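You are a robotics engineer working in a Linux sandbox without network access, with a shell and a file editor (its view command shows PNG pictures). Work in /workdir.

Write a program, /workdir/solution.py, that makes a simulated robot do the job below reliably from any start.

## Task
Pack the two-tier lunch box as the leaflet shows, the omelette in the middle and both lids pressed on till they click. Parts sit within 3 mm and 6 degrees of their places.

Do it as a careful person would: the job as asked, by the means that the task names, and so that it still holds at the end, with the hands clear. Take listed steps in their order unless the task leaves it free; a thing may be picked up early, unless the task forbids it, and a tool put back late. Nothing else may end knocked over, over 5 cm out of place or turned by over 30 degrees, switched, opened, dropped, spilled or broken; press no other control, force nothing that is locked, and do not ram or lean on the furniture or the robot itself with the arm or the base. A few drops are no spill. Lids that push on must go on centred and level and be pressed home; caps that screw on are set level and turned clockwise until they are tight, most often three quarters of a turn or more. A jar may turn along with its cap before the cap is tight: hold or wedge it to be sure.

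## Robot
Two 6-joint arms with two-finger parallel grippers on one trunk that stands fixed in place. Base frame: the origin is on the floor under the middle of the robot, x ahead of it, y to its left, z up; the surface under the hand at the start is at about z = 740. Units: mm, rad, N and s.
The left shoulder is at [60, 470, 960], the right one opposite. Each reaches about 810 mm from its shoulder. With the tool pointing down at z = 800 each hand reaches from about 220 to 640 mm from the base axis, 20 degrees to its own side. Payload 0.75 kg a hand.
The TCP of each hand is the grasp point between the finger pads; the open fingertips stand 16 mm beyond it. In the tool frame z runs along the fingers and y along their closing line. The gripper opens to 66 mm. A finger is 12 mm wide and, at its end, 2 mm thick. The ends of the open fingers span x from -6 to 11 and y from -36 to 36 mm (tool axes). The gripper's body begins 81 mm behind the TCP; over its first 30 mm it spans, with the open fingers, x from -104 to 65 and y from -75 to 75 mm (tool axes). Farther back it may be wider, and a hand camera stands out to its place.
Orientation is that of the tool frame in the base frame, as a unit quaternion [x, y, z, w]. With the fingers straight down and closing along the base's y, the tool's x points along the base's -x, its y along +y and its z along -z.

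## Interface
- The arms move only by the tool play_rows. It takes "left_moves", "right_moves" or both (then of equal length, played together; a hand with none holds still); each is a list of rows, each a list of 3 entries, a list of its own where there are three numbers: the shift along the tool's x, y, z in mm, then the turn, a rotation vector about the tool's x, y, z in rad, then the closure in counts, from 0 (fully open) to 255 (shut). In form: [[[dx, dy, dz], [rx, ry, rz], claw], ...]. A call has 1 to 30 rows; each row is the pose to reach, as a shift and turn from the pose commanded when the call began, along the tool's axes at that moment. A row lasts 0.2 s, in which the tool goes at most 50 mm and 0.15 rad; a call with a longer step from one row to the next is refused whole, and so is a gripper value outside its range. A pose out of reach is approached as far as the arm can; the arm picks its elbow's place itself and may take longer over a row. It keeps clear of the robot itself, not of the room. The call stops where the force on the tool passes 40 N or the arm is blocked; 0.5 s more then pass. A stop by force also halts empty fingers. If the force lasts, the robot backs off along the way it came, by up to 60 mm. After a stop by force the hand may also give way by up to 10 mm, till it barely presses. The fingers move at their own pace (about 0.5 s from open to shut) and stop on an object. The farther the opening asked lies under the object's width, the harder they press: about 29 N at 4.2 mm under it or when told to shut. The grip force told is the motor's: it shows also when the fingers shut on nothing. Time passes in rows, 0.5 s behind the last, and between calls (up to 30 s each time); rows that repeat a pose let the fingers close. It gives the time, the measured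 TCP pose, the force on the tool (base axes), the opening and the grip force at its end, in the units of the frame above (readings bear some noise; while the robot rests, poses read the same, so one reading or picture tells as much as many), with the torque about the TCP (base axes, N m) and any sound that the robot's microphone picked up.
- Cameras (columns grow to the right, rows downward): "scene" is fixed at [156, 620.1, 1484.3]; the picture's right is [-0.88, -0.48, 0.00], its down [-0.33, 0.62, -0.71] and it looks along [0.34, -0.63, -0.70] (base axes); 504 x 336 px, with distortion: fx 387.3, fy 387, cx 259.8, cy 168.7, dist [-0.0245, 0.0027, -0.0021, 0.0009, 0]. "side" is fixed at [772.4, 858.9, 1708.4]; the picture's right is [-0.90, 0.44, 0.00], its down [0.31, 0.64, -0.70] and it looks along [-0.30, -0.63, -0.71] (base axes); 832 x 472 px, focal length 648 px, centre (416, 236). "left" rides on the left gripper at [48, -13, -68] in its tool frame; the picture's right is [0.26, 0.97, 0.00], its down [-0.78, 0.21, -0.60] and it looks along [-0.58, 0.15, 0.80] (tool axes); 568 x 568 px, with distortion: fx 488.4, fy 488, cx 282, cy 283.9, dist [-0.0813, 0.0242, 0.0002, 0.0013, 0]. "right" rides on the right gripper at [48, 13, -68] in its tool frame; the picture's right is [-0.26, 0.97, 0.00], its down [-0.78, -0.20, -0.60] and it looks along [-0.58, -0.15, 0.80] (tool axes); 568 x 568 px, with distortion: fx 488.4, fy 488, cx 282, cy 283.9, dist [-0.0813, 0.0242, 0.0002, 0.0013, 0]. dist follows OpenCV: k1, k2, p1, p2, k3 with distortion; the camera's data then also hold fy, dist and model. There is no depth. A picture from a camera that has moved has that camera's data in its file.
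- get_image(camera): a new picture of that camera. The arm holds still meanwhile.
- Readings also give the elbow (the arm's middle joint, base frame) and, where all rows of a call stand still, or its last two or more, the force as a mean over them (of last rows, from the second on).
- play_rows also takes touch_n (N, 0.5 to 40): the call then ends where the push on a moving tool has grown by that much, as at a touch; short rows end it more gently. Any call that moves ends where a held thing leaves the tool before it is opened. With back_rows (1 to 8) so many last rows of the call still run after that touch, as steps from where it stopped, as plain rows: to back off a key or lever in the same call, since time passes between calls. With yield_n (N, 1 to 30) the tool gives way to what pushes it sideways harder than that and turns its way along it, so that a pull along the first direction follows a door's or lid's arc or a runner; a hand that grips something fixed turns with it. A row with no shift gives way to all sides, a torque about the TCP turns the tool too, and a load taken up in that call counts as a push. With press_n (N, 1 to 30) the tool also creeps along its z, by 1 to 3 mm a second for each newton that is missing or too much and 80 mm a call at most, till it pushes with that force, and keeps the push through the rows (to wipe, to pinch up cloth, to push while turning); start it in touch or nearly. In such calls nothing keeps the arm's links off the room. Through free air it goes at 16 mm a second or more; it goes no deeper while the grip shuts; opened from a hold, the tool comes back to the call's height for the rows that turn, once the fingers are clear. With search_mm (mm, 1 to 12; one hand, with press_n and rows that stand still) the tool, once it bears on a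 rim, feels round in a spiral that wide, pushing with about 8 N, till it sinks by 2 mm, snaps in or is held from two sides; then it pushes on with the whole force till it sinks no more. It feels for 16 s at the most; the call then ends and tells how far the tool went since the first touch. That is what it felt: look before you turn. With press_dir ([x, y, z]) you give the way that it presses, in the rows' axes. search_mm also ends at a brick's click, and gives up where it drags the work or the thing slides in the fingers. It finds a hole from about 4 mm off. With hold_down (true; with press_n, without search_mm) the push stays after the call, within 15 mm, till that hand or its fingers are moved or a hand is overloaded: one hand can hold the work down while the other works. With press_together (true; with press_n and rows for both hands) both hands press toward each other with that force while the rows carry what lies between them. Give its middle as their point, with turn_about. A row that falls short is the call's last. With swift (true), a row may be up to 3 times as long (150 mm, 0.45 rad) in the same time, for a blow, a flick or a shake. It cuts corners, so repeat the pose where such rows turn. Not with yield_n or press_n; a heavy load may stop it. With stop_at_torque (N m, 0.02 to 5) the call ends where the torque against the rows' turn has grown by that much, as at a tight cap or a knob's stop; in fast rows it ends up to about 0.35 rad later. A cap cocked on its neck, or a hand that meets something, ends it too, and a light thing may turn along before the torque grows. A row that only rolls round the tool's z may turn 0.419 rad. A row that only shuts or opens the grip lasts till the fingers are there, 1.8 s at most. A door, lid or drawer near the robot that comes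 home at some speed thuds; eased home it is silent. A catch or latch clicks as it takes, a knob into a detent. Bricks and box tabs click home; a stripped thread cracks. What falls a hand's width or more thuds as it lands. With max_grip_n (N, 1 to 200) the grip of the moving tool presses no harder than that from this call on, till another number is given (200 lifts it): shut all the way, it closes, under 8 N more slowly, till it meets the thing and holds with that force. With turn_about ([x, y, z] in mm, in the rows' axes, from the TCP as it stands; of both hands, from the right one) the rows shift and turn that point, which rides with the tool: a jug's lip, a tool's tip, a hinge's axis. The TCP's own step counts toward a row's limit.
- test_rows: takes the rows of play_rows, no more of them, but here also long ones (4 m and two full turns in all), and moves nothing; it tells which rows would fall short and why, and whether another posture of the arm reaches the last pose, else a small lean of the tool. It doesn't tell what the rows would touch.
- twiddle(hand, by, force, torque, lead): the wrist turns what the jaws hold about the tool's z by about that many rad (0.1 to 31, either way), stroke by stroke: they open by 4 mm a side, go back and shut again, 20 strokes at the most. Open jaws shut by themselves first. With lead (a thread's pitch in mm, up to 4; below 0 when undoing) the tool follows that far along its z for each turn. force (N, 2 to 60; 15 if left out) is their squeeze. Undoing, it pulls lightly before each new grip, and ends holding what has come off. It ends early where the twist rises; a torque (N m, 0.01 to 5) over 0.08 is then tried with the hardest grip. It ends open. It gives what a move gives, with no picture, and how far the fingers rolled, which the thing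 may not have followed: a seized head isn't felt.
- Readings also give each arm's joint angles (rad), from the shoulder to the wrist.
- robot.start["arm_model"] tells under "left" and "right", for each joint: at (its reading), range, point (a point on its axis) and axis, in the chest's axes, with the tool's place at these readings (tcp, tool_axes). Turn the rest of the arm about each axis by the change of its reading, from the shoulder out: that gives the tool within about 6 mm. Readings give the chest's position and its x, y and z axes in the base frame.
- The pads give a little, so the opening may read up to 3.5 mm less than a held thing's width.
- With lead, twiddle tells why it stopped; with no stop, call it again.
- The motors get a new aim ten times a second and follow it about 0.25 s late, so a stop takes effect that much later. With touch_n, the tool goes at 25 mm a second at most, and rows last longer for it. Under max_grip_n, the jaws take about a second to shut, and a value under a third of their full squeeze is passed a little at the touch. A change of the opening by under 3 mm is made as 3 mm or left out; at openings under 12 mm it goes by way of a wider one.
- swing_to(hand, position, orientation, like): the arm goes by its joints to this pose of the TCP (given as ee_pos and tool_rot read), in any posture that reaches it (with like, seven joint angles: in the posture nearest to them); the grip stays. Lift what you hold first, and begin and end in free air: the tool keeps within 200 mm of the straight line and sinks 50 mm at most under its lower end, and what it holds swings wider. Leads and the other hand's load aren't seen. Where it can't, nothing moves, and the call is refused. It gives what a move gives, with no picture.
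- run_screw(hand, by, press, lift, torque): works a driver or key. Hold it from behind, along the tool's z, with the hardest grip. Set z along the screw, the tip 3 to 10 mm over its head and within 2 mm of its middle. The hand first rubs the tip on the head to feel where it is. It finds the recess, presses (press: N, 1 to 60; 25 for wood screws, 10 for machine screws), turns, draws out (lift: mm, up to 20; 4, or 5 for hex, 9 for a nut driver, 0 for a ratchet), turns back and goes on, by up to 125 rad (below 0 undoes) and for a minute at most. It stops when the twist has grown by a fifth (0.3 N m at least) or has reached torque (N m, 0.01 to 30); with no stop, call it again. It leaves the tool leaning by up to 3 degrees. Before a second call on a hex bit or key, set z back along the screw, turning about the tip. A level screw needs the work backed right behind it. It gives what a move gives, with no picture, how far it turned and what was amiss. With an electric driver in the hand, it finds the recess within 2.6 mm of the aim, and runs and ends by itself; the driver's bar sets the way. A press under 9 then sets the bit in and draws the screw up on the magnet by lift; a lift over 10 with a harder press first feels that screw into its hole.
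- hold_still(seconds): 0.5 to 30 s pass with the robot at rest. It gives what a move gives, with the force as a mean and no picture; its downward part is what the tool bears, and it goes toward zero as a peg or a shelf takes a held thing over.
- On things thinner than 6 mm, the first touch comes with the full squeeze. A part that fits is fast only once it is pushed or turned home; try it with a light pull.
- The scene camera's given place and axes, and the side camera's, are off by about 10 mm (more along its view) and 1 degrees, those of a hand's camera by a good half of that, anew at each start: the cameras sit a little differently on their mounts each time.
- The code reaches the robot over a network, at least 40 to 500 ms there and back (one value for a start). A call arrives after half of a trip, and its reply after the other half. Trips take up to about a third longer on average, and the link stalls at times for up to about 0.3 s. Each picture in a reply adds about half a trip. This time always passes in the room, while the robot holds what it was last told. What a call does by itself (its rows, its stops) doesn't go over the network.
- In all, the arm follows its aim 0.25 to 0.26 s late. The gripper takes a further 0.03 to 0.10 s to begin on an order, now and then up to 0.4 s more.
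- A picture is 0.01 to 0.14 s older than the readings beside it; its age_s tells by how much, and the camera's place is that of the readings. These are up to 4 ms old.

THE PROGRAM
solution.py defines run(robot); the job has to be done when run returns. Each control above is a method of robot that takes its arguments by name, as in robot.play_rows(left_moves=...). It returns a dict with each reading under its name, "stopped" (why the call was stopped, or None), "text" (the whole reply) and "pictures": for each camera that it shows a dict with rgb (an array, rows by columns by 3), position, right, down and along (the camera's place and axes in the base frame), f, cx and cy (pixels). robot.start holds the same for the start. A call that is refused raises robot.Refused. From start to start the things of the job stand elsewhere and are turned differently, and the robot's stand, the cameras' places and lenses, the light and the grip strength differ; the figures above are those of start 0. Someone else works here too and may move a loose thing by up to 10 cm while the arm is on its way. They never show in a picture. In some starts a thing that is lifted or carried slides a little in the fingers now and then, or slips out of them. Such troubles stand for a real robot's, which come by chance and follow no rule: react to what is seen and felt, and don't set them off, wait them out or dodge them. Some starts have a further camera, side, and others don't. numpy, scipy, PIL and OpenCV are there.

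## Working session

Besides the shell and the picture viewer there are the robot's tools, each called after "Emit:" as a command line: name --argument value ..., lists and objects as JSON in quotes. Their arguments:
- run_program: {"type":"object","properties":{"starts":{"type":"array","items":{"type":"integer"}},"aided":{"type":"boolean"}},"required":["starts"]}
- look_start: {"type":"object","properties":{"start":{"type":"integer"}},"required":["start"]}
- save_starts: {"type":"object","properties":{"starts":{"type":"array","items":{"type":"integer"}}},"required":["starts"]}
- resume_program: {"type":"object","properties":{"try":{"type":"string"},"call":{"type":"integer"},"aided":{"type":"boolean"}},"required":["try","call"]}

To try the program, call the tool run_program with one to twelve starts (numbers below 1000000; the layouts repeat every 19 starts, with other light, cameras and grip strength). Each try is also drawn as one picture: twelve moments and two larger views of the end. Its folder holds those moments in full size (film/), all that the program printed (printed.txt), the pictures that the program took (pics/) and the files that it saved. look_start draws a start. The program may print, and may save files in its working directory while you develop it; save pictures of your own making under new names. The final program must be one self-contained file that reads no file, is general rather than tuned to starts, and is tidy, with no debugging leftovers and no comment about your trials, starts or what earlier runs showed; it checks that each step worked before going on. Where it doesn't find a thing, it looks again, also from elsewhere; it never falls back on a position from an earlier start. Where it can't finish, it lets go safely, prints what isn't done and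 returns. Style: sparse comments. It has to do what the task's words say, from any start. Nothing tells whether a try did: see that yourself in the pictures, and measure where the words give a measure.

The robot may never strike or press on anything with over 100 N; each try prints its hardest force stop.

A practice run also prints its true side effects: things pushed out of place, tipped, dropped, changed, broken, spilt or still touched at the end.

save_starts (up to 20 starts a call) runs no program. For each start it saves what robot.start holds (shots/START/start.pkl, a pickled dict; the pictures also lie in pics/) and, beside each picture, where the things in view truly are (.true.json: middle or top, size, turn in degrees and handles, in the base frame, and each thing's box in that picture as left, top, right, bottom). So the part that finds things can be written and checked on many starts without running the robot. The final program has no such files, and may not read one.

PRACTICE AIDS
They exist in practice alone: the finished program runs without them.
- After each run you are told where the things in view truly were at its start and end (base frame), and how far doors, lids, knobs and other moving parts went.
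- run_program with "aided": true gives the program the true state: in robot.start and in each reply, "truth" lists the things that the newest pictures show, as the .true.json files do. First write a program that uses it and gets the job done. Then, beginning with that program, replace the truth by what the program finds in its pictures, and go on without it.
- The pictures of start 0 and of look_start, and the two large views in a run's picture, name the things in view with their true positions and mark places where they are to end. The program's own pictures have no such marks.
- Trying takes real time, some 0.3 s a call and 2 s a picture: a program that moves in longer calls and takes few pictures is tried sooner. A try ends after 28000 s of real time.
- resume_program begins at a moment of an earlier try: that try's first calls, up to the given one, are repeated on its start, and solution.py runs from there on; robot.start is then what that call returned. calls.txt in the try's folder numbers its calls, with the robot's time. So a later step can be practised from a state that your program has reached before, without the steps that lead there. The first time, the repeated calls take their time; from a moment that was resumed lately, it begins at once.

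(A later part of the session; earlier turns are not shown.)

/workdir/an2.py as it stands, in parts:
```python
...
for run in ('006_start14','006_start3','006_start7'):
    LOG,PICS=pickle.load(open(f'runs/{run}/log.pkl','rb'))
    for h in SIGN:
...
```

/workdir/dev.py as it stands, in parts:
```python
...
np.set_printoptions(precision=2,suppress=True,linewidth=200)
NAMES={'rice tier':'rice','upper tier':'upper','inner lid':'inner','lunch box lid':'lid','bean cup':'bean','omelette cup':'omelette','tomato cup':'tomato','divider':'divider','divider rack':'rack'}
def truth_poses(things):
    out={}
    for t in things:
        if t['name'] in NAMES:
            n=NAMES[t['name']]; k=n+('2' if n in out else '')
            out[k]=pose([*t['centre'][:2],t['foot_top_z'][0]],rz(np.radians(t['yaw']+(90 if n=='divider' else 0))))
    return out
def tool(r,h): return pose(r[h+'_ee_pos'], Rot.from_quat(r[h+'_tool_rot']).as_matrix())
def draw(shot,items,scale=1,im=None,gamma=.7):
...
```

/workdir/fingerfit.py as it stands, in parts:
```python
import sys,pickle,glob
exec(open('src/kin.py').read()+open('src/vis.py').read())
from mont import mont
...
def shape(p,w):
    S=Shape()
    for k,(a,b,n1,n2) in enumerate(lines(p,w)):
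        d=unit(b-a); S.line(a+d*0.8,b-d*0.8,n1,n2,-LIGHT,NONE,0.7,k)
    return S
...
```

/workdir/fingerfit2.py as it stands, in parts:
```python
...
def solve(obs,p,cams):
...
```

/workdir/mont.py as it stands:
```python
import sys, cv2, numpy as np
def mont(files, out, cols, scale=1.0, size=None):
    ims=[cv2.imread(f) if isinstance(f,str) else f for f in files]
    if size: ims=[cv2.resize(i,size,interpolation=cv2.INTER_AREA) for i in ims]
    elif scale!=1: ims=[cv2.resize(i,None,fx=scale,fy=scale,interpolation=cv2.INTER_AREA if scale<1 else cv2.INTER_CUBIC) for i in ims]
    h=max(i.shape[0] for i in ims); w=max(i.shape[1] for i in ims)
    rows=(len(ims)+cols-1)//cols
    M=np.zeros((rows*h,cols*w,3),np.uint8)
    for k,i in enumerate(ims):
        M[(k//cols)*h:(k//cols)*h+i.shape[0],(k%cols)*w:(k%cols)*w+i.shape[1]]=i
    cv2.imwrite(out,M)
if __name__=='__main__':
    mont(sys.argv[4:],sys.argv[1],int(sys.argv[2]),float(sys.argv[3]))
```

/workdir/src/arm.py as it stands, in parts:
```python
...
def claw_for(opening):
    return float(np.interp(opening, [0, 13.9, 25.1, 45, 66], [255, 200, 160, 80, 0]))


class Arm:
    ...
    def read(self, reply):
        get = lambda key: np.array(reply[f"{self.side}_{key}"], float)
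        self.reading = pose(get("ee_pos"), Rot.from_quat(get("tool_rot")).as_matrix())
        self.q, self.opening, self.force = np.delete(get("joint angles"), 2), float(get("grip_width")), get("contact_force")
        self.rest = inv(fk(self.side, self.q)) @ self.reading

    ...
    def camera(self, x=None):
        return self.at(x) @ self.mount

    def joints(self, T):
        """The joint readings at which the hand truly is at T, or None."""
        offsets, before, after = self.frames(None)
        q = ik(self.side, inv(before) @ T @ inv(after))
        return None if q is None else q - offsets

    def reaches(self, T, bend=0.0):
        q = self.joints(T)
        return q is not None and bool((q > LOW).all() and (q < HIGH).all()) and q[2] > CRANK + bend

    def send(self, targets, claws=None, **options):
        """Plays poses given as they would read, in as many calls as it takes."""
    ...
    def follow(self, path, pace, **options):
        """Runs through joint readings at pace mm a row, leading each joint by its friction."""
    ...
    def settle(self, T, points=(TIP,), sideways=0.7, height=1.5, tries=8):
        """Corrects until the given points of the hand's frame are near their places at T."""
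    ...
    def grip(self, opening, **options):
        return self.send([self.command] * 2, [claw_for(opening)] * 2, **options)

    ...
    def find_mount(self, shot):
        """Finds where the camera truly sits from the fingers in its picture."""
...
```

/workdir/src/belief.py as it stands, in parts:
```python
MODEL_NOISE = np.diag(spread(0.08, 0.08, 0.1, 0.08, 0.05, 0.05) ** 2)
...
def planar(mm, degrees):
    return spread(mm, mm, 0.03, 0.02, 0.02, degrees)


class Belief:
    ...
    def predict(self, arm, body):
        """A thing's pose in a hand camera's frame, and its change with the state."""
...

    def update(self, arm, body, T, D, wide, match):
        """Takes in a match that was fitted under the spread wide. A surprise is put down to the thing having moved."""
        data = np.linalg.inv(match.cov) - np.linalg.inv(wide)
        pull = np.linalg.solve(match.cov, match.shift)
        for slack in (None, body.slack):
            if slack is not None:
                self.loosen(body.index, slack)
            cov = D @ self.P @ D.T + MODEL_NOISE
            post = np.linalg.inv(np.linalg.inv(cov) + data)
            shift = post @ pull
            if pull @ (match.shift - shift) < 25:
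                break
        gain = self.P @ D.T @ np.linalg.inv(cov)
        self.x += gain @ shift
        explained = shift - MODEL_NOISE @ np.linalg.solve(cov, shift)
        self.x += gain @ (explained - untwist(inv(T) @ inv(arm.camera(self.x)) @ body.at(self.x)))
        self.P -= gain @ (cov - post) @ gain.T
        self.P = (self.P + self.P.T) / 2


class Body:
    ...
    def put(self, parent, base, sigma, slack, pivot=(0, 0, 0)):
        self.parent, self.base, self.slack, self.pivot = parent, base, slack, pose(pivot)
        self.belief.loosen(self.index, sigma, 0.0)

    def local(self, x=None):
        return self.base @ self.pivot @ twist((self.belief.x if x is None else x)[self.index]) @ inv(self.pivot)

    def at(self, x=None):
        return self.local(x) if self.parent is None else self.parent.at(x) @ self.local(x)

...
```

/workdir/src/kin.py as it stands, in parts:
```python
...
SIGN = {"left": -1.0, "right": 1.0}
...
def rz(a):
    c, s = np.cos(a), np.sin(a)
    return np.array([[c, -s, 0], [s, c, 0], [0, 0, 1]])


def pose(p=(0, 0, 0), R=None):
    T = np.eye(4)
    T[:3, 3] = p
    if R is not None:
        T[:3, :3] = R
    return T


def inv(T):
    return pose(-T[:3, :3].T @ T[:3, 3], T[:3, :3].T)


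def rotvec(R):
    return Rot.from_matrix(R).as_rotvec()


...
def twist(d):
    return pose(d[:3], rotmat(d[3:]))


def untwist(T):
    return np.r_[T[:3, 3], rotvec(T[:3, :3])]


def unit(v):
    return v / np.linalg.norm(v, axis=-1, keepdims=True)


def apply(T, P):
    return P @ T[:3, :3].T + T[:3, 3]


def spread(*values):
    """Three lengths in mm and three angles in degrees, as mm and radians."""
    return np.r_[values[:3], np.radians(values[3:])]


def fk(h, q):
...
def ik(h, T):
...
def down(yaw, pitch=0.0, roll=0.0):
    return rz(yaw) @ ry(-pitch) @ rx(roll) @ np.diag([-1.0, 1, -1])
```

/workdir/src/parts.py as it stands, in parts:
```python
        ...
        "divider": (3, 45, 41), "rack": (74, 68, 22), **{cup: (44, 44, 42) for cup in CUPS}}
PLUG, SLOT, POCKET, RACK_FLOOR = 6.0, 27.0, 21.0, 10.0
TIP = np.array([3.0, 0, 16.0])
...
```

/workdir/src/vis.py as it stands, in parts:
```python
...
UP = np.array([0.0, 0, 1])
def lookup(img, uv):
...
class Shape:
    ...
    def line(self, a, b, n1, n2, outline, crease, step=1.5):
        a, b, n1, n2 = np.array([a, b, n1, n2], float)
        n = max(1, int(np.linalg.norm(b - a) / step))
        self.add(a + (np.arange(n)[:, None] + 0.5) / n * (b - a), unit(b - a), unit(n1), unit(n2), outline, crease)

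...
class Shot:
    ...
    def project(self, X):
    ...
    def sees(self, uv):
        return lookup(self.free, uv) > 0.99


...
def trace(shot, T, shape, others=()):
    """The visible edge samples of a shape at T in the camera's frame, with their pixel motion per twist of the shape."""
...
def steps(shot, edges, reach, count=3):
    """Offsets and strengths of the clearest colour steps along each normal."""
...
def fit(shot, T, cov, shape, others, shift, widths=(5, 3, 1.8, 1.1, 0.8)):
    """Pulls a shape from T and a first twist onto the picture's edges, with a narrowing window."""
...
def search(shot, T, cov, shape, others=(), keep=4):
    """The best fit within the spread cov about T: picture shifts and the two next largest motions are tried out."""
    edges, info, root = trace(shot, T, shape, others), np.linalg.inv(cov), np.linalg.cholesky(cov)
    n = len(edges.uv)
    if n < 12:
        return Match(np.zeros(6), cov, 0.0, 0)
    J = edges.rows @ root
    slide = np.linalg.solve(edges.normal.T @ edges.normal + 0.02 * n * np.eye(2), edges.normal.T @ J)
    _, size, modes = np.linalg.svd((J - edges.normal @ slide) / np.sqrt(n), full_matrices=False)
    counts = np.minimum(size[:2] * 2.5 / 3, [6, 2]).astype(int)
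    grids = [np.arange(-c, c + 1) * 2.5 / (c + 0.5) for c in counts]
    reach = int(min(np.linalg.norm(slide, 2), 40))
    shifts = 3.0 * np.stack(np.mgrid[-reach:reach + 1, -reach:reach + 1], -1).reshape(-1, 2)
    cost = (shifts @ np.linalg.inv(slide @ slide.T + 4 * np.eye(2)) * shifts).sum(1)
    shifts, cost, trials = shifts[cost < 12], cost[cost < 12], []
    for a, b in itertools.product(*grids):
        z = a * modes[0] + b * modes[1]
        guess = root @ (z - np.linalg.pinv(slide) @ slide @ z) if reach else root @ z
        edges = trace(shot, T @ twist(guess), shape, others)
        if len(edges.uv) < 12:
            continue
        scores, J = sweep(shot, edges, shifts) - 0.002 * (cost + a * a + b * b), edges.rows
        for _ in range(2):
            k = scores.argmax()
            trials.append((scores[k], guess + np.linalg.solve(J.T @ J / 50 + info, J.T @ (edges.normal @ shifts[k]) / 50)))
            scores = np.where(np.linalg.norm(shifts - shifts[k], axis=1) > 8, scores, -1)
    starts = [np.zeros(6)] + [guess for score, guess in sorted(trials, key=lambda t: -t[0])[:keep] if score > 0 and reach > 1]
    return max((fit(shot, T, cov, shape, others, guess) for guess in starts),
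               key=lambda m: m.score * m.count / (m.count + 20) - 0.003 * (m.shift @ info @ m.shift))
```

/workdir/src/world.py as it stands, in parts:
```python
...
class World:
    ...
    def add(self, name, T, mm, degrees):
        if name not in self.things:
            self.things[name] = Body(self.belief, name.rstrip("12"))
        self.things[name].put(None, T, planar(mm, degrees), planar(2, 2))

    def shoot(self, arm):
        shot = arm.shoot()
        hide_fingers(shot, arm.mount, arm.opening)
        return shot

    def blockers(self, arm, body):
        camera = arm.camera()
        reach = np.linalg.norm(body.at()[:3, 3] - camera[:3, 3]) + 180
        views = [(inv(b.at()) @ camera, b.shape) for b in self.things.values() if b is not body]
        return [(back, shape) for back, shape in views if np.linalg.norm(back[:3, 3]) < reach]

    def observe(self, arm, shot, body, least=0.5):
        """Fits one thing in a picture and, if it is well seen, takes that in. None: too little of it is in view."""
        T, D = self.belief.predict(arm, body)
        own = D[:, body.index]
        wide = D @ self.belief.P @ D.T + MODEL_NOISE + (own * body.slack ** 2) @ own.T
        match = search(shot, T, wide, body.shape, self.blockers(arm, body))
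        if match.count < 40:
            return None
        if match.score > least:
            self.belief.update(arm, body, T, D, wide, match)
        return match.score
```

```bash
cd /workdir && cat > t_ekf.py <<'EOF'
exec(open('dev.py').read())
class R:
    def get_image(s,camera): return dict(pictures={camera:s.pic})
rng=np.random.default_rng(0); OUT=[]
for run in sys.argv[1:]:
    LOG,PICS=pickle.load(open(f'runs/{run}/log.pkl','rb')); TP=truth_poses(PICS[0]['truth'])
    r=R(); r.start=pickle.load(open(f'shots/{run.split("start")[1]}/start.pkl','rb')); w=World(r)
    for n,T in TP.items():
        w.add(n,T@twist(planar(6,3)*rng.normal(size=6)),8,4)
    for n in ('divider','divider2'): w.things[n].put(w.things['rack'],inv(TP['rack'])@TP[n],spread(.5,.8,.1,1,2,1),spread(.3,.3,.03,.3,1,.3))
    done=set(); P0=w.belief.P.copy()
    for ps in range(2):
      w.belief.P=P0.copy(); inn=[]
      for P in PICS[3:]:
        a=w.arms[P['cam']]; a.read(P['r']); r.pic=P['pic']; t=time.time()
        if a not in done: a.find_mount(Shot(P['pic'])); done.add(a)
        shot=w.shoot(a); out=[]; before=a.at()
        for n,b in sorted(w.things.items(),key=lambda kv:np.linalg.norm(unit(apply(inv(a.camera()),kv[1].at()[:3,3]))-UP)+('div' in kv[0])):
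            v=w.belief.P[b.index[0],b.index[0]]; lo=w.belief.loosen; flag=[]; w.belief.loosen=lambda *a:(flag.append(1),lo(*a))
            s=w.observe(a,shot,b); w.belief.loosen=lo
            if s is not None: out.append(f'{n}:{s:.2f}'+'!'*len(flag))
        d=untwist(inv(before)@a.at())*[1,1,1,57,57,57]; inn.append(d)
        if '!' in ''.join(out): print(ps,len(inn),P['cam'][0],d,*out)
        if ps: OUT.append((P['pic'],a.camera(),{n:b.at() for n,b in w.things.items()}))
      print(run,ps,'median innovation',np.median(np.abs(inn),0)); print(np.array([(w.things[n].at()-T)[:2,3] for n,T in TP.items()]).T)
      for a in w.arms.values(): print(w.belief.x[a.index]*np.where(ARM_ERRORS<.1,57.3,1))
pickle.dump(OUT,open('ekf.pkl','wb'))
EOF
python t_ekf.py 005_start14 005_start12 005_start1 | cut -c1-150
```

```text
005_start14 0 median innovation [0.22 0.21 0.16 0.05 0.06 0.03]
[[-1.33 -0.88 -1.8  -1.52 -1.24 -1.85 -1.5  -1.87 -0.97 -1.14]
 [ 0.27  0.63  1.09  1.06 -0.2   0.79  0.16  0.99  0.12  0.69]]
[ 0.57  0.42 -0.22 -1.7   0.41 -0.34 -1.4   0.93 -0.25  0.06 -0.38 -0.01  0.1  -1.1   0.2   0.15 -0.01  0.02]
[-0.57  0.19  0.27  2.04 -0.55  0.22 -1.04 -2.2   0.12  0.1  -0.33 -0.01  0.78  0.34 -0.13 -0.07  0.26  0.02]
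005_start14 1 median innovation [0.18 0.18 0.16 0.04 0.05 0.03]
[[-1.39 -0.93 -1.87 -1.63 -1.27 -1.92 -1.54 -1.96 -1.01 -1.23]
 [ 0.27  0.64  1.24  1.11 -0.18  0.76  0.18  0.96  0.13  0.63]]
[ 0.56  0.45 -0.22 -1.69  0.41 -0.32 -1.55  0.94 -0.22  0.04 -0.41 -0.    0.1  -1.13  0.23  0.15  0.    0.05]
[-0.57  0.22  0.27  2.04 -0.55  0.2  -1.09 -2.23  0.09  0.11 -0.35 -0.01  0.8   0.34 -0.16 -0.08  0.27  0.04]
005_start12 0 median innovation [0.25 0.16 0.18 0.05 0.04 0.02]
[[-2.92 -3.98 -5.02 -4.88 -1.88 -1.51 -2.88 -4.25 -1.74 -4.98]
 [ 2.72  3.69  3.02  2.77  2.28  2.22  1.7   3.05  3.16  2.82]]
[ 0.07 -0.48 -0.17 -1.14  2.75  0.07  3.46 -0.12 -0.5   0.16  0.36 -0.    1.84  0.32  0.9  -0.05 -0.11  0.02]
[-0.69  0.09  0.23  3.48 -0.05  3.08  0.5  -3.8   0.54  0.3  -0.1  -0.01 -0.13  0.67 -0.14 -0.07  0.33  0.09]
005_start12 1 median innovation [0.13 0.14 0.19 0.03 0.04 0.02]
[[-2.93 -3.93 -5.   -4.92 -1.93 -1.55 -2.93 -4.24 -1.81 -4.96]
 [ 2.8   3.76  3.14  2.88  2.4   2.34  1.86  3.13  3.28  2.91]]
[ 0.09 -0.57 -0.14 -1.15  2.75  0.11  3.72 -0.05 -0.12  0.21  0.43 -0.    1.92  0.33  1.19 -0.05 -0.13  0.03]
[-0.69  0.16  0.22  3.49 -0.08  3.08  0.41 -3.82  0.67  0.34 -0.14 -0.01 -0.17  0.74 -0.17 -0.06  0.36  0.1 ]
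0 25 l [ 0.01 -0.3   0.01 -0.02  0.01 -0.  ] inner:0.83 tomato:0.87 upper:0.54!
0 26 l [-1.72  1.07 -0.63 -0.08 -0.35  0.07] upper:0.85 inner:0.90!
0 27 l [ 1.76  0.37  0.96 -0.14  0.15 -0.15] upper:0.78! inner:0.80
0 31 l [ 1.4   0.16  0.7  -0.08 -0.13  0.12] rack:0.84 tomato:0.71 rice:0.78 inner:0.79! bean:0.76 divider:0.87 divider2:0.69
0 40 l [-0.51 -0.25 -0.66  0.06 -0.04 -0.01] rice:0.56! bean:0.87! tomato:0.85!
005_start1 0 median innovation [0.36 0.34 0.22 0.06 0.07 0.06]
[[-3.06  0.72  1.73  1.75 -0.61  2.13 -1.08  1.17  2.2   1.18]
 [ 3.67  0.65 -0.36 -0.96  7.51 -0.99  3.57 -0.69 -1.2  -0.38]]
[-1.19 -0.99 -0.09  3.25  0.02  3.58  0.06  1.96  0.64  0.07  0.98  0.01  0.71 -0.6   0.92 -0.14 -0.04 -0.12]
[-0.42 -0.85 -0.21  1.29 -1.83  0.22 -5.11 -2.7  -0.91 -0.26  0.84 -0.01  0.42  0.97  0.2  -0.1   0.16  0.02]
1 25 l [-0.07 -0.28  0.01 -0.04  0.04 -0.02] inner:0.83 tomato:0.88 upper:0.54!
1 26 l [-1.73  1.13 -0.6  -0.07 -0.31  0.07] upper:0.86 inner:0.90!
1 27 l [ 1.55  0.37  0.83 -0.1   0.13 -0.15] upper:0.78! inner:0.80
1 31 l [ 1.15  0.4   0.82 -0.27 -0.17  0.2 ] rack:0.84 tomato:0.70 rice:0.78 inner:0.79! bean:0.76 divider:0.86 divider2:0.69
1 40 l [-0.5  -0.24 -0.67  0.06 -0.04 -0.02] rice:0.56! bean:0.87! tomato:0.85!
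005_start1 1 median innovation [0.33 0.39 0.19 0.06 0.06 0.06]
[[-3.91 -0.65  0.67  0.78 -1.39  1.47 -2.06 -0.06  1.62  0.11]
 [ 5.36  2.37  1.08  0.38  9.03  0.34  5.1   0.96  0.34  1.05]]
[-1.27 -1.12 -0.06  3.25  0.02  3.58 -1.53  2.98  0.91  0.16  1.06  0.01  0.73 -0.65  1.17 -0.14 -0.06 -0.13]
[-0.34 -0.95 -0.21  1.29 -1.81  0.2  -5.43 -1.6  -0.94 -0.31  0.9  -0.01  0.45  1.    0.24 -0.11  0.15  0.03]
```

```bash
cd /workdir && cat > t_show.py <<'EOF'
exec(open('dev.py').read())
O=pickle.load(open('ekf.pkl','rb'))[-40:]; ims=[]
for k in map(int,sys.argv[1:]):
    pic,cam,B=O[k-1]; shot=Shot(pic)
    ims.append(draw(shot,[(inv(cam)@T,SHAPES[n.rstrip('2')],[(inv(U)@cam,SHAPES[m.rstrip('2')]) for m,U in B.items() if m!=n]) for n,T in B.items()],1.4))
mont(ims,'v/a.png',2)
EOF
python t_show.py 24 25 27 40
```

```text
(no output)
```

View /workdir/v/a.png

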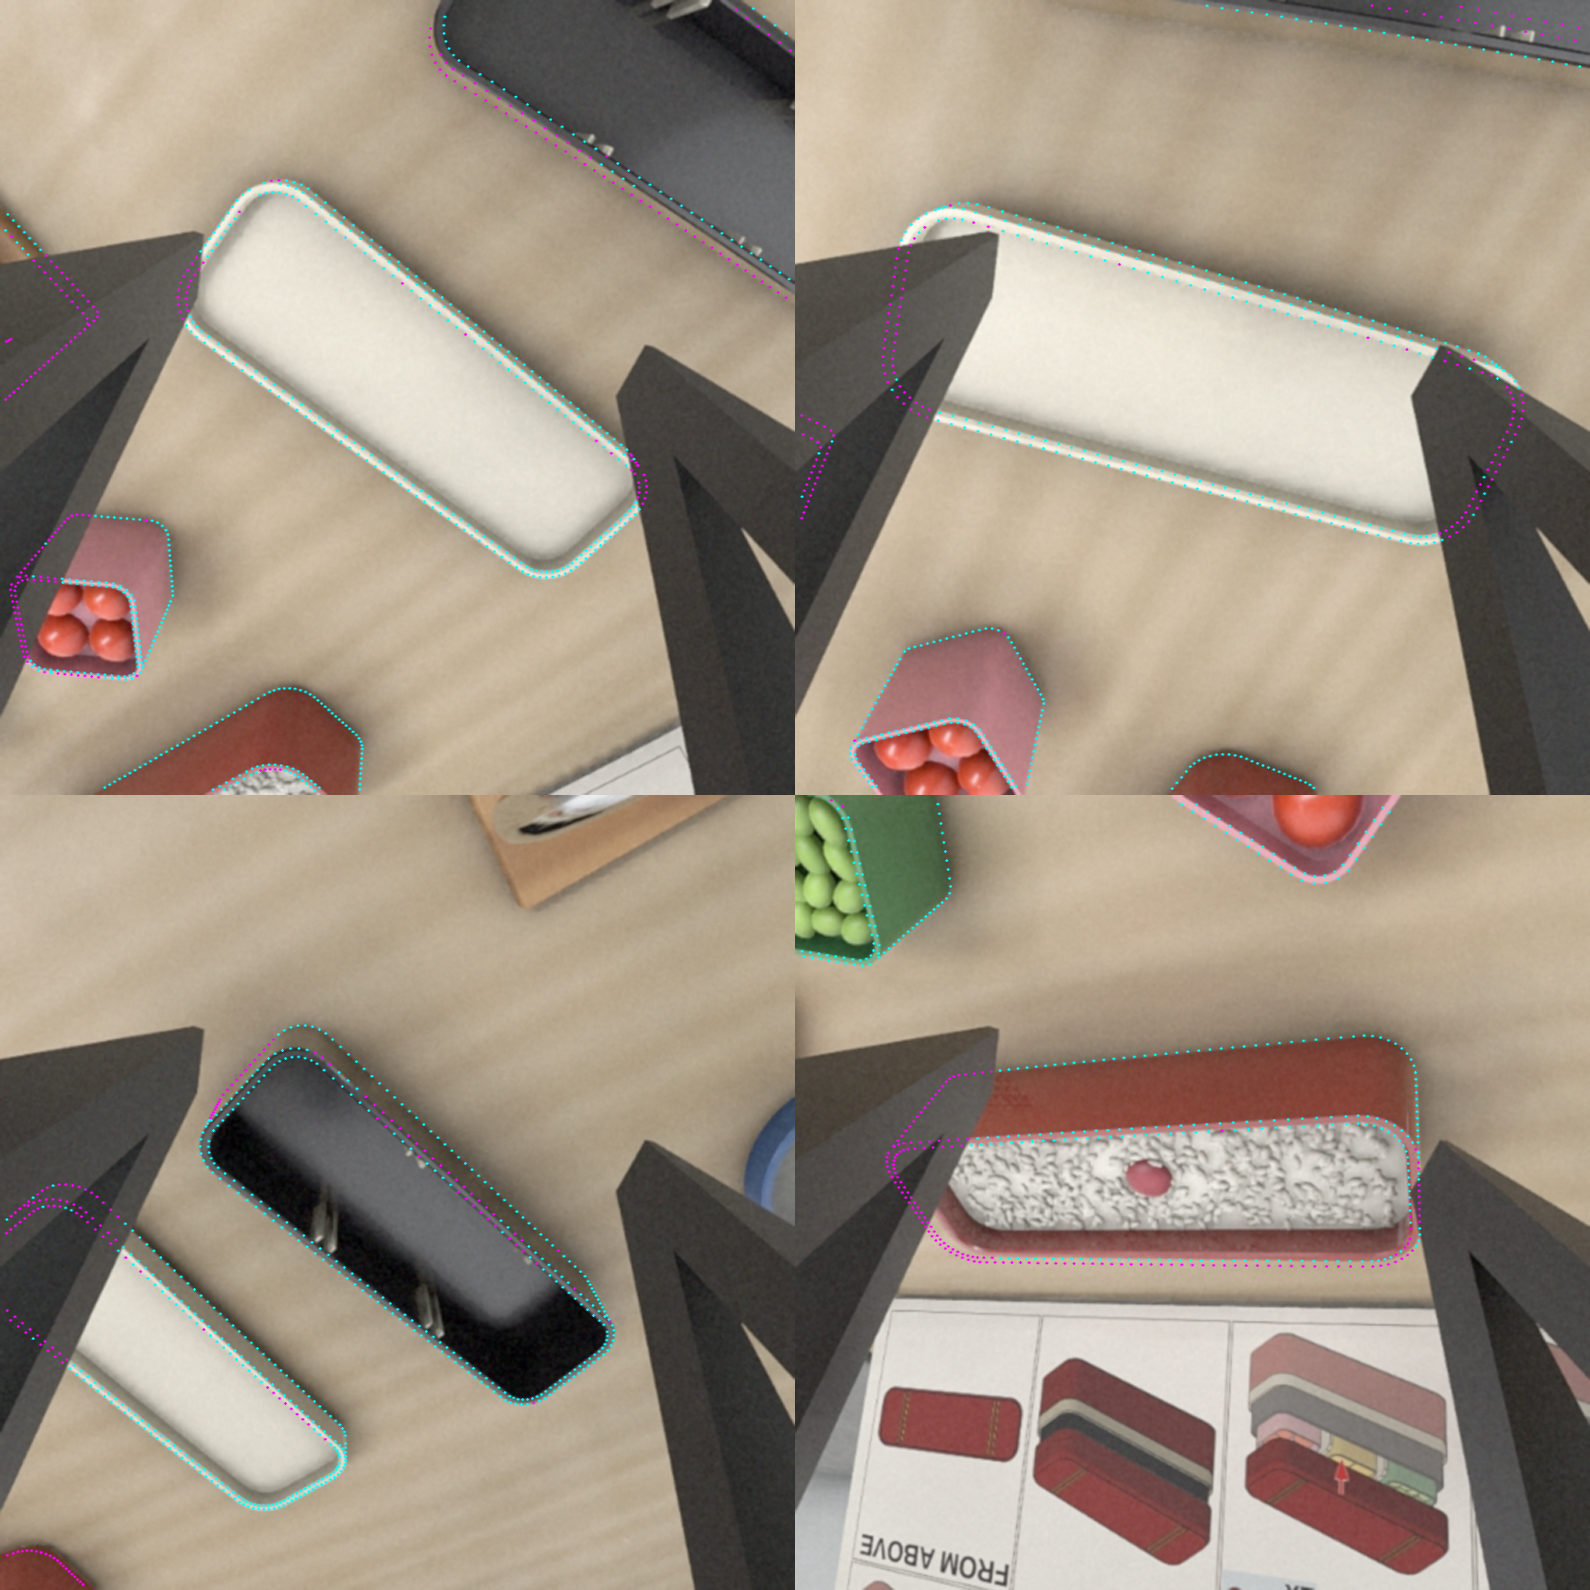

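```bash
cd /workdir && python - <<'EOF'
s=open('src/vis.py').read()
a=s.index('    starts = [np.zeros(6)]')
s=s[:a]+'''    starts = [np.zeros(6)] + [guess for score, guess in sorted(trials, key=lambda t: -t[0])[:keep] if score > 0 and reach > 1]
    merit = lambda m: m.score * m.count / (m.count + 20) - 0.003 * (m.shift @ info @ m.shift)
    best = max((fit(shot, T, cov, shape, others, guess) for guess in starts), key=merit)
    # A rim's two edges are easily mixed up, so neighbouring fits get their chance.
    _, size, modes = np.linalg.svd(motion / np.sqrt(n), full_matrices=False)
    for k, sign in itertools.product(np.flatnonzero(size > 0.8)[:4], (1, -1)):
        if 0.3 < best.score < 0.78:
            nudge = root @ modes[k] * sign * min(4 / size[k], 3)
            best = max(best, fit(shot, T, cov, shape, others, best.shift + nudge, (2.5, 1.5, 1.1, 0.8)), key=merit)
    return best
'''
s=s.replace('''    J = edges.rows @ root
    slide = np.linalg.solve(edges.normal.T @ edges.normal + 0.02 * n * np.eye(2), edges.normal.T @ J)
    _, size, modes = np.linalg.svd((J - edges.normal @ slide)''','''    motion = edges.rows @ root
    slide = np.linalg.solve(edges.normal.T @ edges.normal + 0.02 * n * np.eye(2), edges.normal.T @ motion)
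    _, size, modes = np.linalg.svd((motion - edges.normal @ slide)''')
open('src/vis.py','w').write(s)
s=open('src/belief.py').read()
s=s.replace('''    def update(self, arm, body, T, D, wide, match):
        """Takes in a match that was fitted under the spread wide. A surprise is put down to the thing having moved."""''','''    def update(self, arm, body, T, D, wide, match, sure):
        """Takes in a match that was fitted under the spread wide. A sure surprise means that the thing has moved."""''')
s=s.replace('''            if pull @ (match.shift - shift) < 25:
                break
''','''            if pull @ (match.shift - shift) < 25:
                break
            if not sure:
                return False
''')
s=s.replace('''        self.P = (self.P + self.P.T) / 2
''','''        self.P = (self.P + self.P.T) / 2
        return True
''')
open('src/belief.py','w').write(s)
s=open('src/world.py').read()
a=s.index('    def observe')
s=s[:a]+'''    def observe(self, arm, shot, body, wanted=False):
        """Fits one thing in a picture and, if it is well seen, takes that in. None: too little of it is in view."""
        T, D = self.belief.predict(arm, body)
        others, own = self.blockers(arm, body), D[:, body.index]
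        if len(trace(shot, T, body.shape, others).uv) < max(40, (0 if wanted else 0.5) * body.shape.usual):
            return None
        wide = D @ self.belief.P @ D.T + MODEL_NOISE + (own * body.slack ** 2) @ own.T
        match = search(shot, T, wide, body.shape, others)
        if match.score > (0.5 if wanted else 0.62):
            self.belief.update(arm, body, T, D, wide, match, wanted or match.score > 0.75)
        return match.score
'''
open('src/world.py','w').write(s)
EOF
cat > t_cnt.py <<'EOF'
exec(open('dev.py').read())
O=pickle.load(open('ekf.pkl','rb')); C={}
for pic,cam,B in O:
    shot=Shot(pic)
    for n,T in B.items():
        S=SHAPES[n.rstrip('2')]; uv=shot.project(apply(inv(cam)@T,S.E[:,0]))
        if shot.sees(uv).all(): C.setdefault(n,[]).append(len(trace(shot,inv(cam)@T,S).uv))
for n,v in C.items(): print(n,len(SHAPES[n.rstrip('2')].E),np.percentile(v,[0,50,100]))
EOF
python t_cnt.py
```

```text
bean 912 [110. 187. 189.]
lid 910 [326. 334. 376.]
rice 1086 [267. 353. 369.]
upper 918 [263.  331.5 344. ]
omelette 912 [174. 187. 189.]
inner 606 [234. 337. 349.]
divider 184 [118. 127. 134.]
divider2 184 [ 91. 127. 134.]
rack 324 [122. 142. 174.]
tomato 912 [165. 187. 189.]
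```

```bash
cd /workdir && sed -i 's/< max(40, (0 if wanted else 0.5) \* body.shape.usual):/< (40 if wanted else 70 + 0.6 * body.size.max()):/' src/world.py && sed -i 's/for ps in range(2)/for ps in (1,)/' t_ekf.py && time python t_ekf.py 005_start14 005_start12 005_start1 | cut -c1-150
cat > t_ribs.py <<'EOF'
exec(open('dev.py').read())
O=pickle.load(open('ekf.pkl','rb')); ims=[]
def rect(P,side):
    acc=0;n=0; out=[]
    for pic,cam,B in O:
        shot=Shot(pic); shot.rgb=np.asarray(pic['rgb'],np.float32)
        for flip in (0,1):
            T=inv(cam)@B['upper']@pose(R=rz(np.pi*flip)); eye=inv(T)[:3,3]; c=P.reshape(-1,3).mean(0); d=unit(eye-c)
            uv=shot.project(apply(T,P))
            if np.linalg.norm(eye-c)<260 and shot.sees(uv).all() and side(d): out.append((np.linalg.norm(eye-c),d,lookup(shot.rgb,uv)))
    return out
x,z=np.meshgrid(np.arange(15,39,.0625),np.arange(34,0,-.0625))
for r,d,im in sorted(rect(np.stack([x,0*x+21,z],-1),lambda d:d[1]<-.3 and abs(d[0])<.45),key=lambda v:v[0])[:6]:
    im=(255*(im[...,::-1]/255)**.6).astype(np.uint8).copy()
    for v in range(16,39,2): cv2.line(im,((v-15)*16,0),((v-15)*16,12 if v%10 else 30),(0,255,255))
    for v in range(0,34,2): cv2.line(im,(0,(34-v)*16),(12 if v%10 else 30,(34-v)*16),(0,255,255))
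    cv2.putText(im,str(d),(30,50),0,.5,(0,255,0)); ims.append(im)
x,y=np.meshgrid(np.arange(15,39,.0625),np.arange(30,10,-.0625))
for r,d,im in sorted(rect(np.stack([x,y,0*x+30],-1),lambda d:d[2]>.8 and d[1]<0.05),key=lambda v:v[0])[:6]:
    im=(255*(im[...,::-1]/255)**.6).astype(np.uint8).copy()
    for v in range(16,39,2): cv2.line(im,((v-15)*16,0),((v-15)*16,12 if v%10 else 30),(0,255,255))
    for v in range(10,30,2): cv2.line(im,(0,(30-v)*16),(12 if v%10 else 30,(30-v)*16),(0,255,255))
    cv2.putText(im,str(d),(30,50),0,.5,(0,255,0)); ims.append(im)
mont(ims,'v/a.png',6,.85)
EOF
python t_ribs.py
```

```text
005_start14 1 median innovation [0.18 0.25 0.16 0.05 0.04 0.04]
[[-1.43 -1.05 -1.82 -1.36 -1.22 -1.99 -1.54 -1.87 -1.06 -1.02]
 [ 0.21  0.77  1.23  1.25 -0.2   0.75  0.04  1.21  0.16  0.92]]
[ 0.56  0.35 -0.27 -1.69  0.45 -0.33 -1.61  1.29 -0.49  0.09 -0.32 -0.01 -0.09 -1.19  0.04  0.16  0.04  0.01]
[-0.53  0.2   0.31  2.05 -0.6   0.21 -0.71 -2.61  0.18  0.13 -0.33 -0.    0.78  0.35 -0.1  -0.05  0.27  0.01]
005_start12 1 median innovation [0.17 0.13 0.19 0.02 0.03 0.03]
[[-2.87 -3.91 -4.73 -4.62 -1.95 -1.58 -2.81 -4.24 -1.85 -4.77]
 [ 2.52  3.59  2.9   2.67  2.21  2.11  1.7   2.95  3.05  2.71]]
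[ 0.07 -0.51 -0.17 -1.13  2.73  0.02  3.46  0.06 -0.65  0.16  0.37 -0.    1.79  0.21  0.91 -0.09 -0.08  0.02]
[-0.71  0.21  0.2   3.46 -0.06  3.1   0.25 -3.85  0.51  0.37 -0.16 -0.01 -0.15  0.65 -0.33 -0.07  0.36  0.09]
005_start1 1 median innovation [0.34 0.29 0.24 0.06 0.05 0.04]
[[ 2.43  0.66  1.64  1.66  2.09  2.33  1.72  1.15  2.55  1.07]
 [-0.17 -0.29 -0.46 -0.98 -0.75 -1.42 -0.31 -0.79 -1.32 -0.51]]
[-1.19 -0.41 -0.35  3.33  0.11  3.66 -0.28  2.8   0.   -0.24  0.6   0.01  1.03 -0.83  0.48 -0.01  0.09 -0.07]
[-0.32 -0.84 -0.19  1.29 -1.85  0.2  -4.58 -3.38 -0.92 -0.26  0.82 -0.01  0.39  0.93  0.14 -0.11  0.16  0.01]
real	0m46.818s
user	0m46.178s
sys	0m0.681s
```

View /workdir/v/a.png

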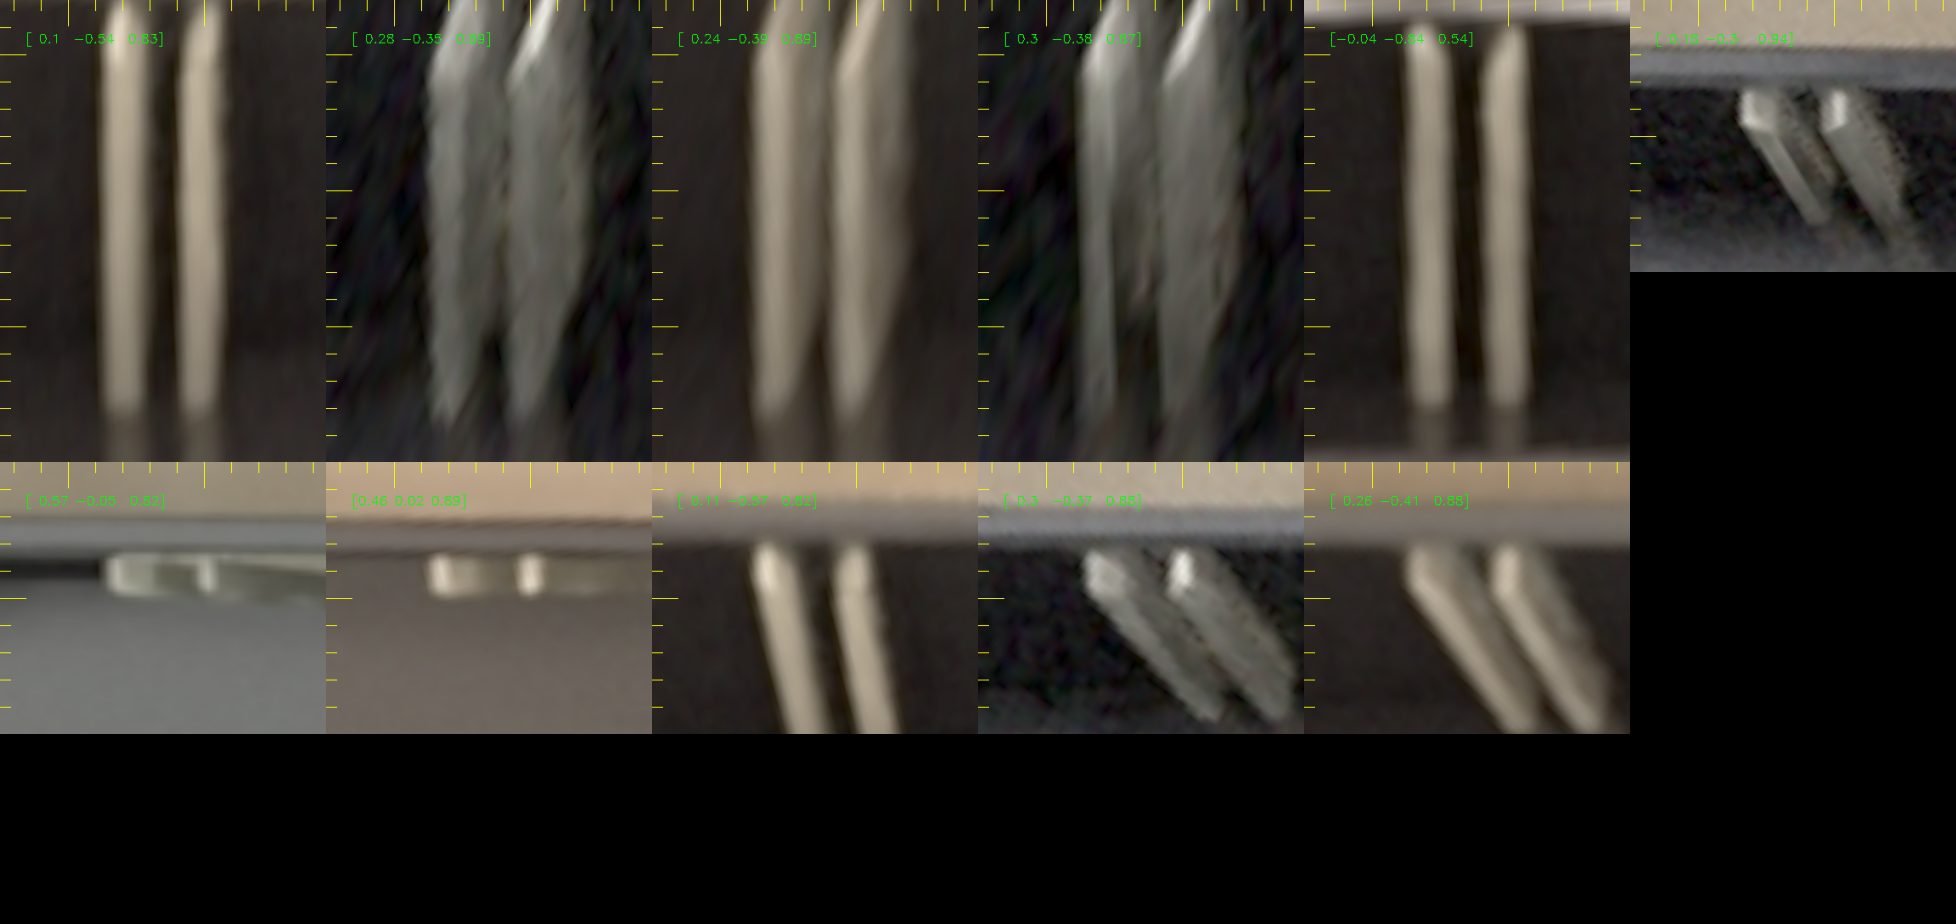

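```bash
cd /workdir && sed -i 's/PLUG, SLOT, POCKET, RACK_FLOOR = 6.0, 27.0/PLUG, SLOT, POCKET, RACK_FLOOR = 6.0, 26.85/' src/parts.py && cat > an2.py <<'EOF'
exec(open('dev.py').read())
def jac(h,q):
    T=fk(h,q); J=[]
    for k in range(6):
        U=fk(h,q+np.eye(6)[k]*1e-5); J.append(np.r_[(U-T)[:3,3]/1000,rotvec(U[:3,:3]@T[:3,:3].T)]*1e5)
    return np.array(J).T
for run in ('006_start14','006_start3','006_start7'):
    LOG,PICS=pickle.load(open(f'runs/{run}/log.pkl','rb'))
    for h in SIGN:
        Ls=[L for L in LOG if L['h']==h and L['tag'] in('step','hold')]
        q=np.array([ik(h,tool(L['r'],h)) for L in Ls]); qc=np.array([ik(h,L['cmd']) for L in Ls])
        tau=np.array([jac(h,a).T@np.r_[L['r'][h+'_contact_force'],L['r'][h+'_ft_torque']] for a,L in zip(q,Ls)])
        out=[]
        for j in range(6):
            p=np.polyfit(q[:,j]-qc[:,j],tau[:,j],1); out.append(f'K{p[0]:6.1f} c{p[1]:5.2f} r{np.corrcoef(q[:,j]-qc[:,j],tau[:,j])[0,1]:.2f} sd{tau[:,j].std():.2f}')
        print(run[-2:],h[0],' | '.join(out))
EOF
python an2.py
```

```text
14 l K  12.5 c-0.05 r0.16 sd0.30 | K  27.9 c-0.05 r0.38 sd0.67 | K  82.0 c 0.82 r0.51 sd1.08 | K   6.3 c 0.01 r0.20 sd0.09 | K  38.7 c-0.38 r0.25 sd0.74 | K   7.7 c-0.00 r0.72 sd0.05
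14 r K  15.8 c 0.02 r0.23 sd0.32 | K  11.4 c-0.05 r0.16 sd0.65 | K  99.7 c 0.95 r0.55 sd1.15 | K   9.8 c 0.03 r0.20 sd0.12 | K  36.8 c-0.48 r0.17 sd0.84 | K   6.7 c-0.00 r0.65 sd0.05
t3 l K  32.9 c 0.02 r0.44 sd0.32 | K  24.3 c 0.06 r0.33 sd0.65 | K 113.9 c 0.40 r0.60 sd1.13 | K   8.4 c 0.02 r0.23 sd0.12 | K  84.3 c-0.37 r0.41 sd0.80 | K   7.4 c-0.01 r0.72 sd0.05
t3 r K  40.8 c 0.03 r0.53 sd0.33 | K  22.1 c-0.21 r0.29 sd0.66 | K  83.3 c 0.36 r0.37 sd1.16 | K   8.8 c 0.08 r0.18 sd0.12 | K  86.3 c-0.67 r0.50 sd0.82 | K   7.0 c-0.02 r0.71 sd0.04
t7 l K  13.1 c-0.04 r0.17 sd0.32 | K  29.7 c-0.09 r0.38 sd0.64 | K  28.8 c 0.26 r0.25 sd1.05 | K   2.7 c 0.01 r0.07 sd0.11 | K  57.8 c-0.36 r0.41 sd0.74 | K   6.3 c-0.01 r0.68 sd0.05
t7 r K  19.0 c-0.02 r0.28 sd0.32 | K  10.1 c 0.11 r0.16 sd0.60 | K  81.9 c 0.22 r0.45 sd1.12 | K   9.8 c-0.02 r0.24 sd0.11 | K  37.6 c-0.24 r0.21 sd0.83 | K   7.2 c-0.00 r0.62 sd0.05
```

```bash
cd /workdir && cat > src/dbg.py <<'EOF'


import pickle, traceback
NAMES={'rice tier':'rice','upper tier':'upper','inner lid':'inner','lunch box lid':'lid','bean cup':'bean','omelette cup':'omelette','tomato cup':'tomato','divider':'divider','divider rack':'rack'}
def truth_poses(things):
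    out={}
    for t in things:
        if t['name'] in NAMES:
            n=NAMES[t['name']]; k=n+('2' if n in out else '')
            out[k]=pose([*t['centre'][:2],t['foot_top_z'][0]],rz(np.radians(t['yaw']+(90 if n=='divider' else 0))))
    return out
np.set_printoptions(precision=1,suppress=True,linewidth=200)
LOGF=open('log.txt','w'); CALLS=[]; VIEWS=[]
def log(*a): print(f'[{len(CALLS)}]',*a,file=LOGF,flush=True)
def fmt(T): return untwist(T)*[1,1,1,57.3,57.3,57.3]
class Tap:
    def __init__(s,robot): s.robot=robot; s.start=robot.start; s.Refused=robot.Refused
    def __getattr__(s,name):
        def call(**kw):
            r=getattr(s.robot,name)(**kw); CALLS.append((name,kw,r)); s.last=r
            extra=[l for l in r['text'].split('\n') if not l.startswith(('left_','right_','chest','clock','truth'))]
            if name!='get_image' and (extra or r['stopped']): log('   >>',r['stopped'],extra)
            return r
        return call
def overlay(w,arm,shot,tag):
    im=(255*(shot.rgb[...,::-1]/255)**.7).astype(np.uint8).copy()
    for b in w.things.values():
        e=trace(shot,inv(arm.camera())@b.at(),b.shape,w.blockers(arm,b))
        if not len(e.uv): continue
        d,s=steps(shot,e,3); s=(s*np.exp(-.5*(d/1.2)**2)).max(1)
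        for u,s in zip(e.uv,s): cv2.circle(im,tuple((u*16).round().astype(int)),12,(255,255,0) if s>.4 else (255,0,255),-1,cv2.LINE_AA,4)
    cv2.putText(im,f'{len(CALLS)} {arm.side} {tag}',(4,560),0,.55,(0,255,255),1,cv2.LINE_AA)
    cv2.imwrite(f'ov_{len(CALLS):04d}.jpg',im)
def guarded(job):
    def run(robot):
        tap=Tap(robot)
        try: job(tap)
        except Exception: log(traceback.format_exc()); print(traceback.format_exc()[-300:])
        pickle.dump((robot.start,CALLS),open('calls.pkl','wb'))
    return run
EOF
cat > src/exp4.py <<'EOF'
def seed(robot):
    w=World(robot); TP=truth_poses(robot.start['truth'])
    for side,a in w.arms.items():
        log('mount',a.find_mount(Shot(robot.start['pictures'][side])))
        go(a,pose([300,-330*SIGN[side],1000],down(0)))
    for c in ('scene','left','right'):
        for n,T in truth_poses(robot.get_image(camera=c)['truth']).items(): TP.setdefault(n,T)
    for n,T in TP.items(): w.add(n,T,2,1)
    for n in ('divider','divider2'): w.things[n].put(w.things['rack'],inv(TP['rack'])@TP[n],spread(.5,.8,.1,1,2,1),spread(.3,.3,.03,.3,1,.3))
    return w
def go(a,T):
    q=a.joints(T); a.follow([q],40)
def look(w,a,*wanted,tag=''):
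    shot=w.shoot(a); out=[]; cam=inv(a.camera())
    for n,b in sorted(w.things.items(),key=lambda kv:np.linalg.norm(unit(apply(cam,kv[1].at()[:3,3]))-UP)+('div' in kv[0])-2*(kv[0] in wanted)):
        s=w.observe(a,shot,b,n in wanted)
        if s is not None: out.append(f'{n}:{s:.2f}')
    log('look',a.side,tag,*out); overlay(w,a,shot,tag)
def view(w,a,c,yaw,pitch,dist):
    for k in range(20):
        R=down(yaw,pitch); T=pose(c-R@(a.mount[:3,2]*dist+a.mount[:3,3]),R)
        if a.reaches(T,.2): break
        pitch+=.05
    go(a,T)
def up(T,d): return pose([0,0,d])@T
def state(a,tag,T=None):
    log('  ',tag,'z %.1f'%apply(a.at(),TIP)[2],'err',None if T is None else np.r_[apply(a.at(),TIP)-apply(T,TIP),57.3*rotvec(a.at()[:3,:3]@T[:3,:3].T)],'F',a.force,'open',a.opening,'lead',(a.command-a.reading)[:3,3],'bias',a.bias*1e3)
def pick(w,a,n,z,pitch=0.,turns=(0,2),force=15,opening=66,along=0):
    b=w.things[n]; opts=[]
    for k in turns:
        G=pose([along,0,z],down(k*np.pi/2,pitch))@pose(-TIP); T=b.at()@G
        if a.reaches(T): opts.append((abs(a.joints(T)[5]),k,G))
    G=min(opts,key=lambda o:o[0])[2]; top=b.size[2]-z
    a.claw=claw_for(opening)
    go(a,up(b.at()@G,top+90)); a.line(up(b.at()@G,top+60)); look(w,a,n,tag='far')
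    a.line(up(b.at()@G,top+12)); a.settle(up(b.at()@G,top+12),sideways=1.5,height=3); look(w,a,n,tag='near')
    a.line(b.at()@G,6); state(a,'down',b.at()@G); a.settle(b.at()@G,sideways=1,height=1); state(a,'settled',b.at()@G)
    a.grip(0,max_grip_n=force); state(a,'gripped',b.at()@G); log('grip force',w.robot.last[a.side+'_grip_force'])
    H=inv(a.at())@b.at(); H[1,3]-=apply(H,[along,0,z])[1]
    b.put(a,H,spread(1.5,1,1.5,3,3,2),spread(1,.3,1,1,2,.5),(along,0,z))
    look(w,a,n,tag='gripped'); log('in hand',fmt(G@b.local()))
    a.line(up(a.at(),25),10); look(w,a,n,tag='lifted'); log('in hand',fmt(G@b.local())); state(a,'lifted')
    a.line(up(a.at(),100)); return G
def truth(w,*names):
    r=w.robot.get_image(camera='scene')
    for t in r['truth']:
        if NAMES.get(t['name']) in names: log('   truth',t['name'],t['centre'],t['yaw'],t.get('tilt'),t['foot_top_z'])
def job(robot):
    w=seed(robot); L,R=w.arms['left'],w.arms['right']; t=w.things
    for a,names in ((R,['lid','bean','rice']),(L,['upper','rice','inner'])):
        for k,n in enumerate(names):
            view(w,a,t[n].at()[:3,3],(.2+.5*k)*SIGN[a.side],-.1,260); look(w,a,n)
        if a is R: go(a,pose([300,-330,1000],down(0)))
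    G=pick(w,L,'inner',7.5)
    b=t['inner']; opts=[t['rice'].at()@pose([0,0,36],rz(k*np.pi)) for k in (0,1)]
    k=min((0,1),key=lambda k:abs(L.joints(opts[k]@inv(b.local()))[5])); seat=pose([0,0,36],rz(k*np.pi))
    hand=lambda d,y=0: t['rice'].at()@seat@pose([0,y,d])@inv(b.local())
    for y in (-70,70):
        go(L,hand(70,y)); look(w,L,'inner','rice',tag='beside'); log('in hand',fmt(G@b.local()))
    ends=lambda: apply(b.local(),np.array([[80,0,0],[-80,0,0.]]))
    L.line(hand(50)); L.line(hand(20),8); look(w,L,'inner',tag='above'); log('in hand',fmt(G@b.local()))
    L.line(hand(9),5); state(L,'low',hand(9)); L.settle(hand(9),ends(),.5,1.); state(L,'settled',hand(9))
    base=hand(0); bias=L.bias.copy()
    for d in (3,0,-3,-6,-10,-15,-20):
        L.line(up(base,d),4); L.bias=bias.copy(); state(L,f'down {d}',base)
        if d in(-3,-20): look(w,L,'inner',tag='down'); log('in hand',fmt(G@b.local())); truth(w,'inner','rice')
    for f in (10,20,30):
        L.send([L.command]*15,press_n=f); state(L,f'press {f}',base); truth(w,'inner','rice')
    look(w,L,'inner',tag='pressed'); log('in hand',fmt(G@b.local()))
    L.grip(66); state(L,'open',base)
    for k in range(4):
        L.send([up(L.command,10*j) for j in (1,2)]); state(L,'up',base)
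    truth(w,'inner','rice')
run=guarded(job)
EOF
cat > mk.sh <<'EOF'
cd /workdir; cat src/kin.py src/vis.py src/parts.py src/belief.py src/arm.py src/world.py "$@" > solution.py; python -m py_compile solution.py
EOF
sh mk.sh src/dbg.py src/exp4.py
```

```text
(no output)
```

Emit:
run_program --starts '[14]' --aided true

```text
start 14: the program ran to its end; ended at 101 s after 71 calls; force stops 0; side effects: none; picture: runs/007_start14/film.png
truly, at the start (base frame, mm): rice tier middle [361.0, 74.0, 761.0], turned -153.0 degrees; upper tier middle [524.0, 98.0, 756.0], turned 93.0 degrees; divider middle [300.0, 368.0, 770.0], turned 176.0 degrees; divider middle [297.0, 326.0, 770.0], turned 176.0 degrees; bean cup middle [486.0, -146.0, 761.0], turned -126.0 degrees; omelette cup middle [343.0, 231.0, 761.0], turned 50.0 degrees; tomato cup middle [346.0, -155.0, 761.0], turned -9.0 degrees; inner lid middle [487.0, 290.0, 749.0], turned -14.0 degrees; lunch box lid middle [501.0, -48.0, 754.0], turned 177.0 degrees; divider rack middle [298.0, 347.0, 751.0], turned -94.0 degrees
truly, at the end (base frame, mm): rice tier middle [360.0, 77.0, 761.0], turned -153.0 degrees; upper tier middle [524.0, 98.0, 756.0], turned 93.0 degrees; divider middle [300.0, 368.0, 770.0], turned 176.0 degrees; divider middle [297.0, 326.0, 770.0], turned 176.0 degrees; bean cup middle [486.0, -146.0, 761.0], turned -126.0 degrees; omelette cup middle [343.0, 231.0, 761.0], turned 50.0 degrees; tomato cup middle [346.0, -155.0, 761.0], turned -9.0 degrees; inner lid middle [360.0, 77.0, 785.0], turned 27.0 degrees; lunch box lid middle [501.0, -48.0, 754.0], turned 177.0 degrees; divider rack middle [298.0, 347.0, 751.0], turned -94.0 degrees; brass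 flame ring middle [365.0, -530.0, 747.0], turned 90.0 degrees; leaflet middle [722.0, 111.0, 873.0], turned -96.0 degrees; burner head middle [365.0, -625.0, 755.0], turned 90.0 degrees; enamel drip dish middle [500.0, -585.0, 749.0], turned 90.0 degrees
```

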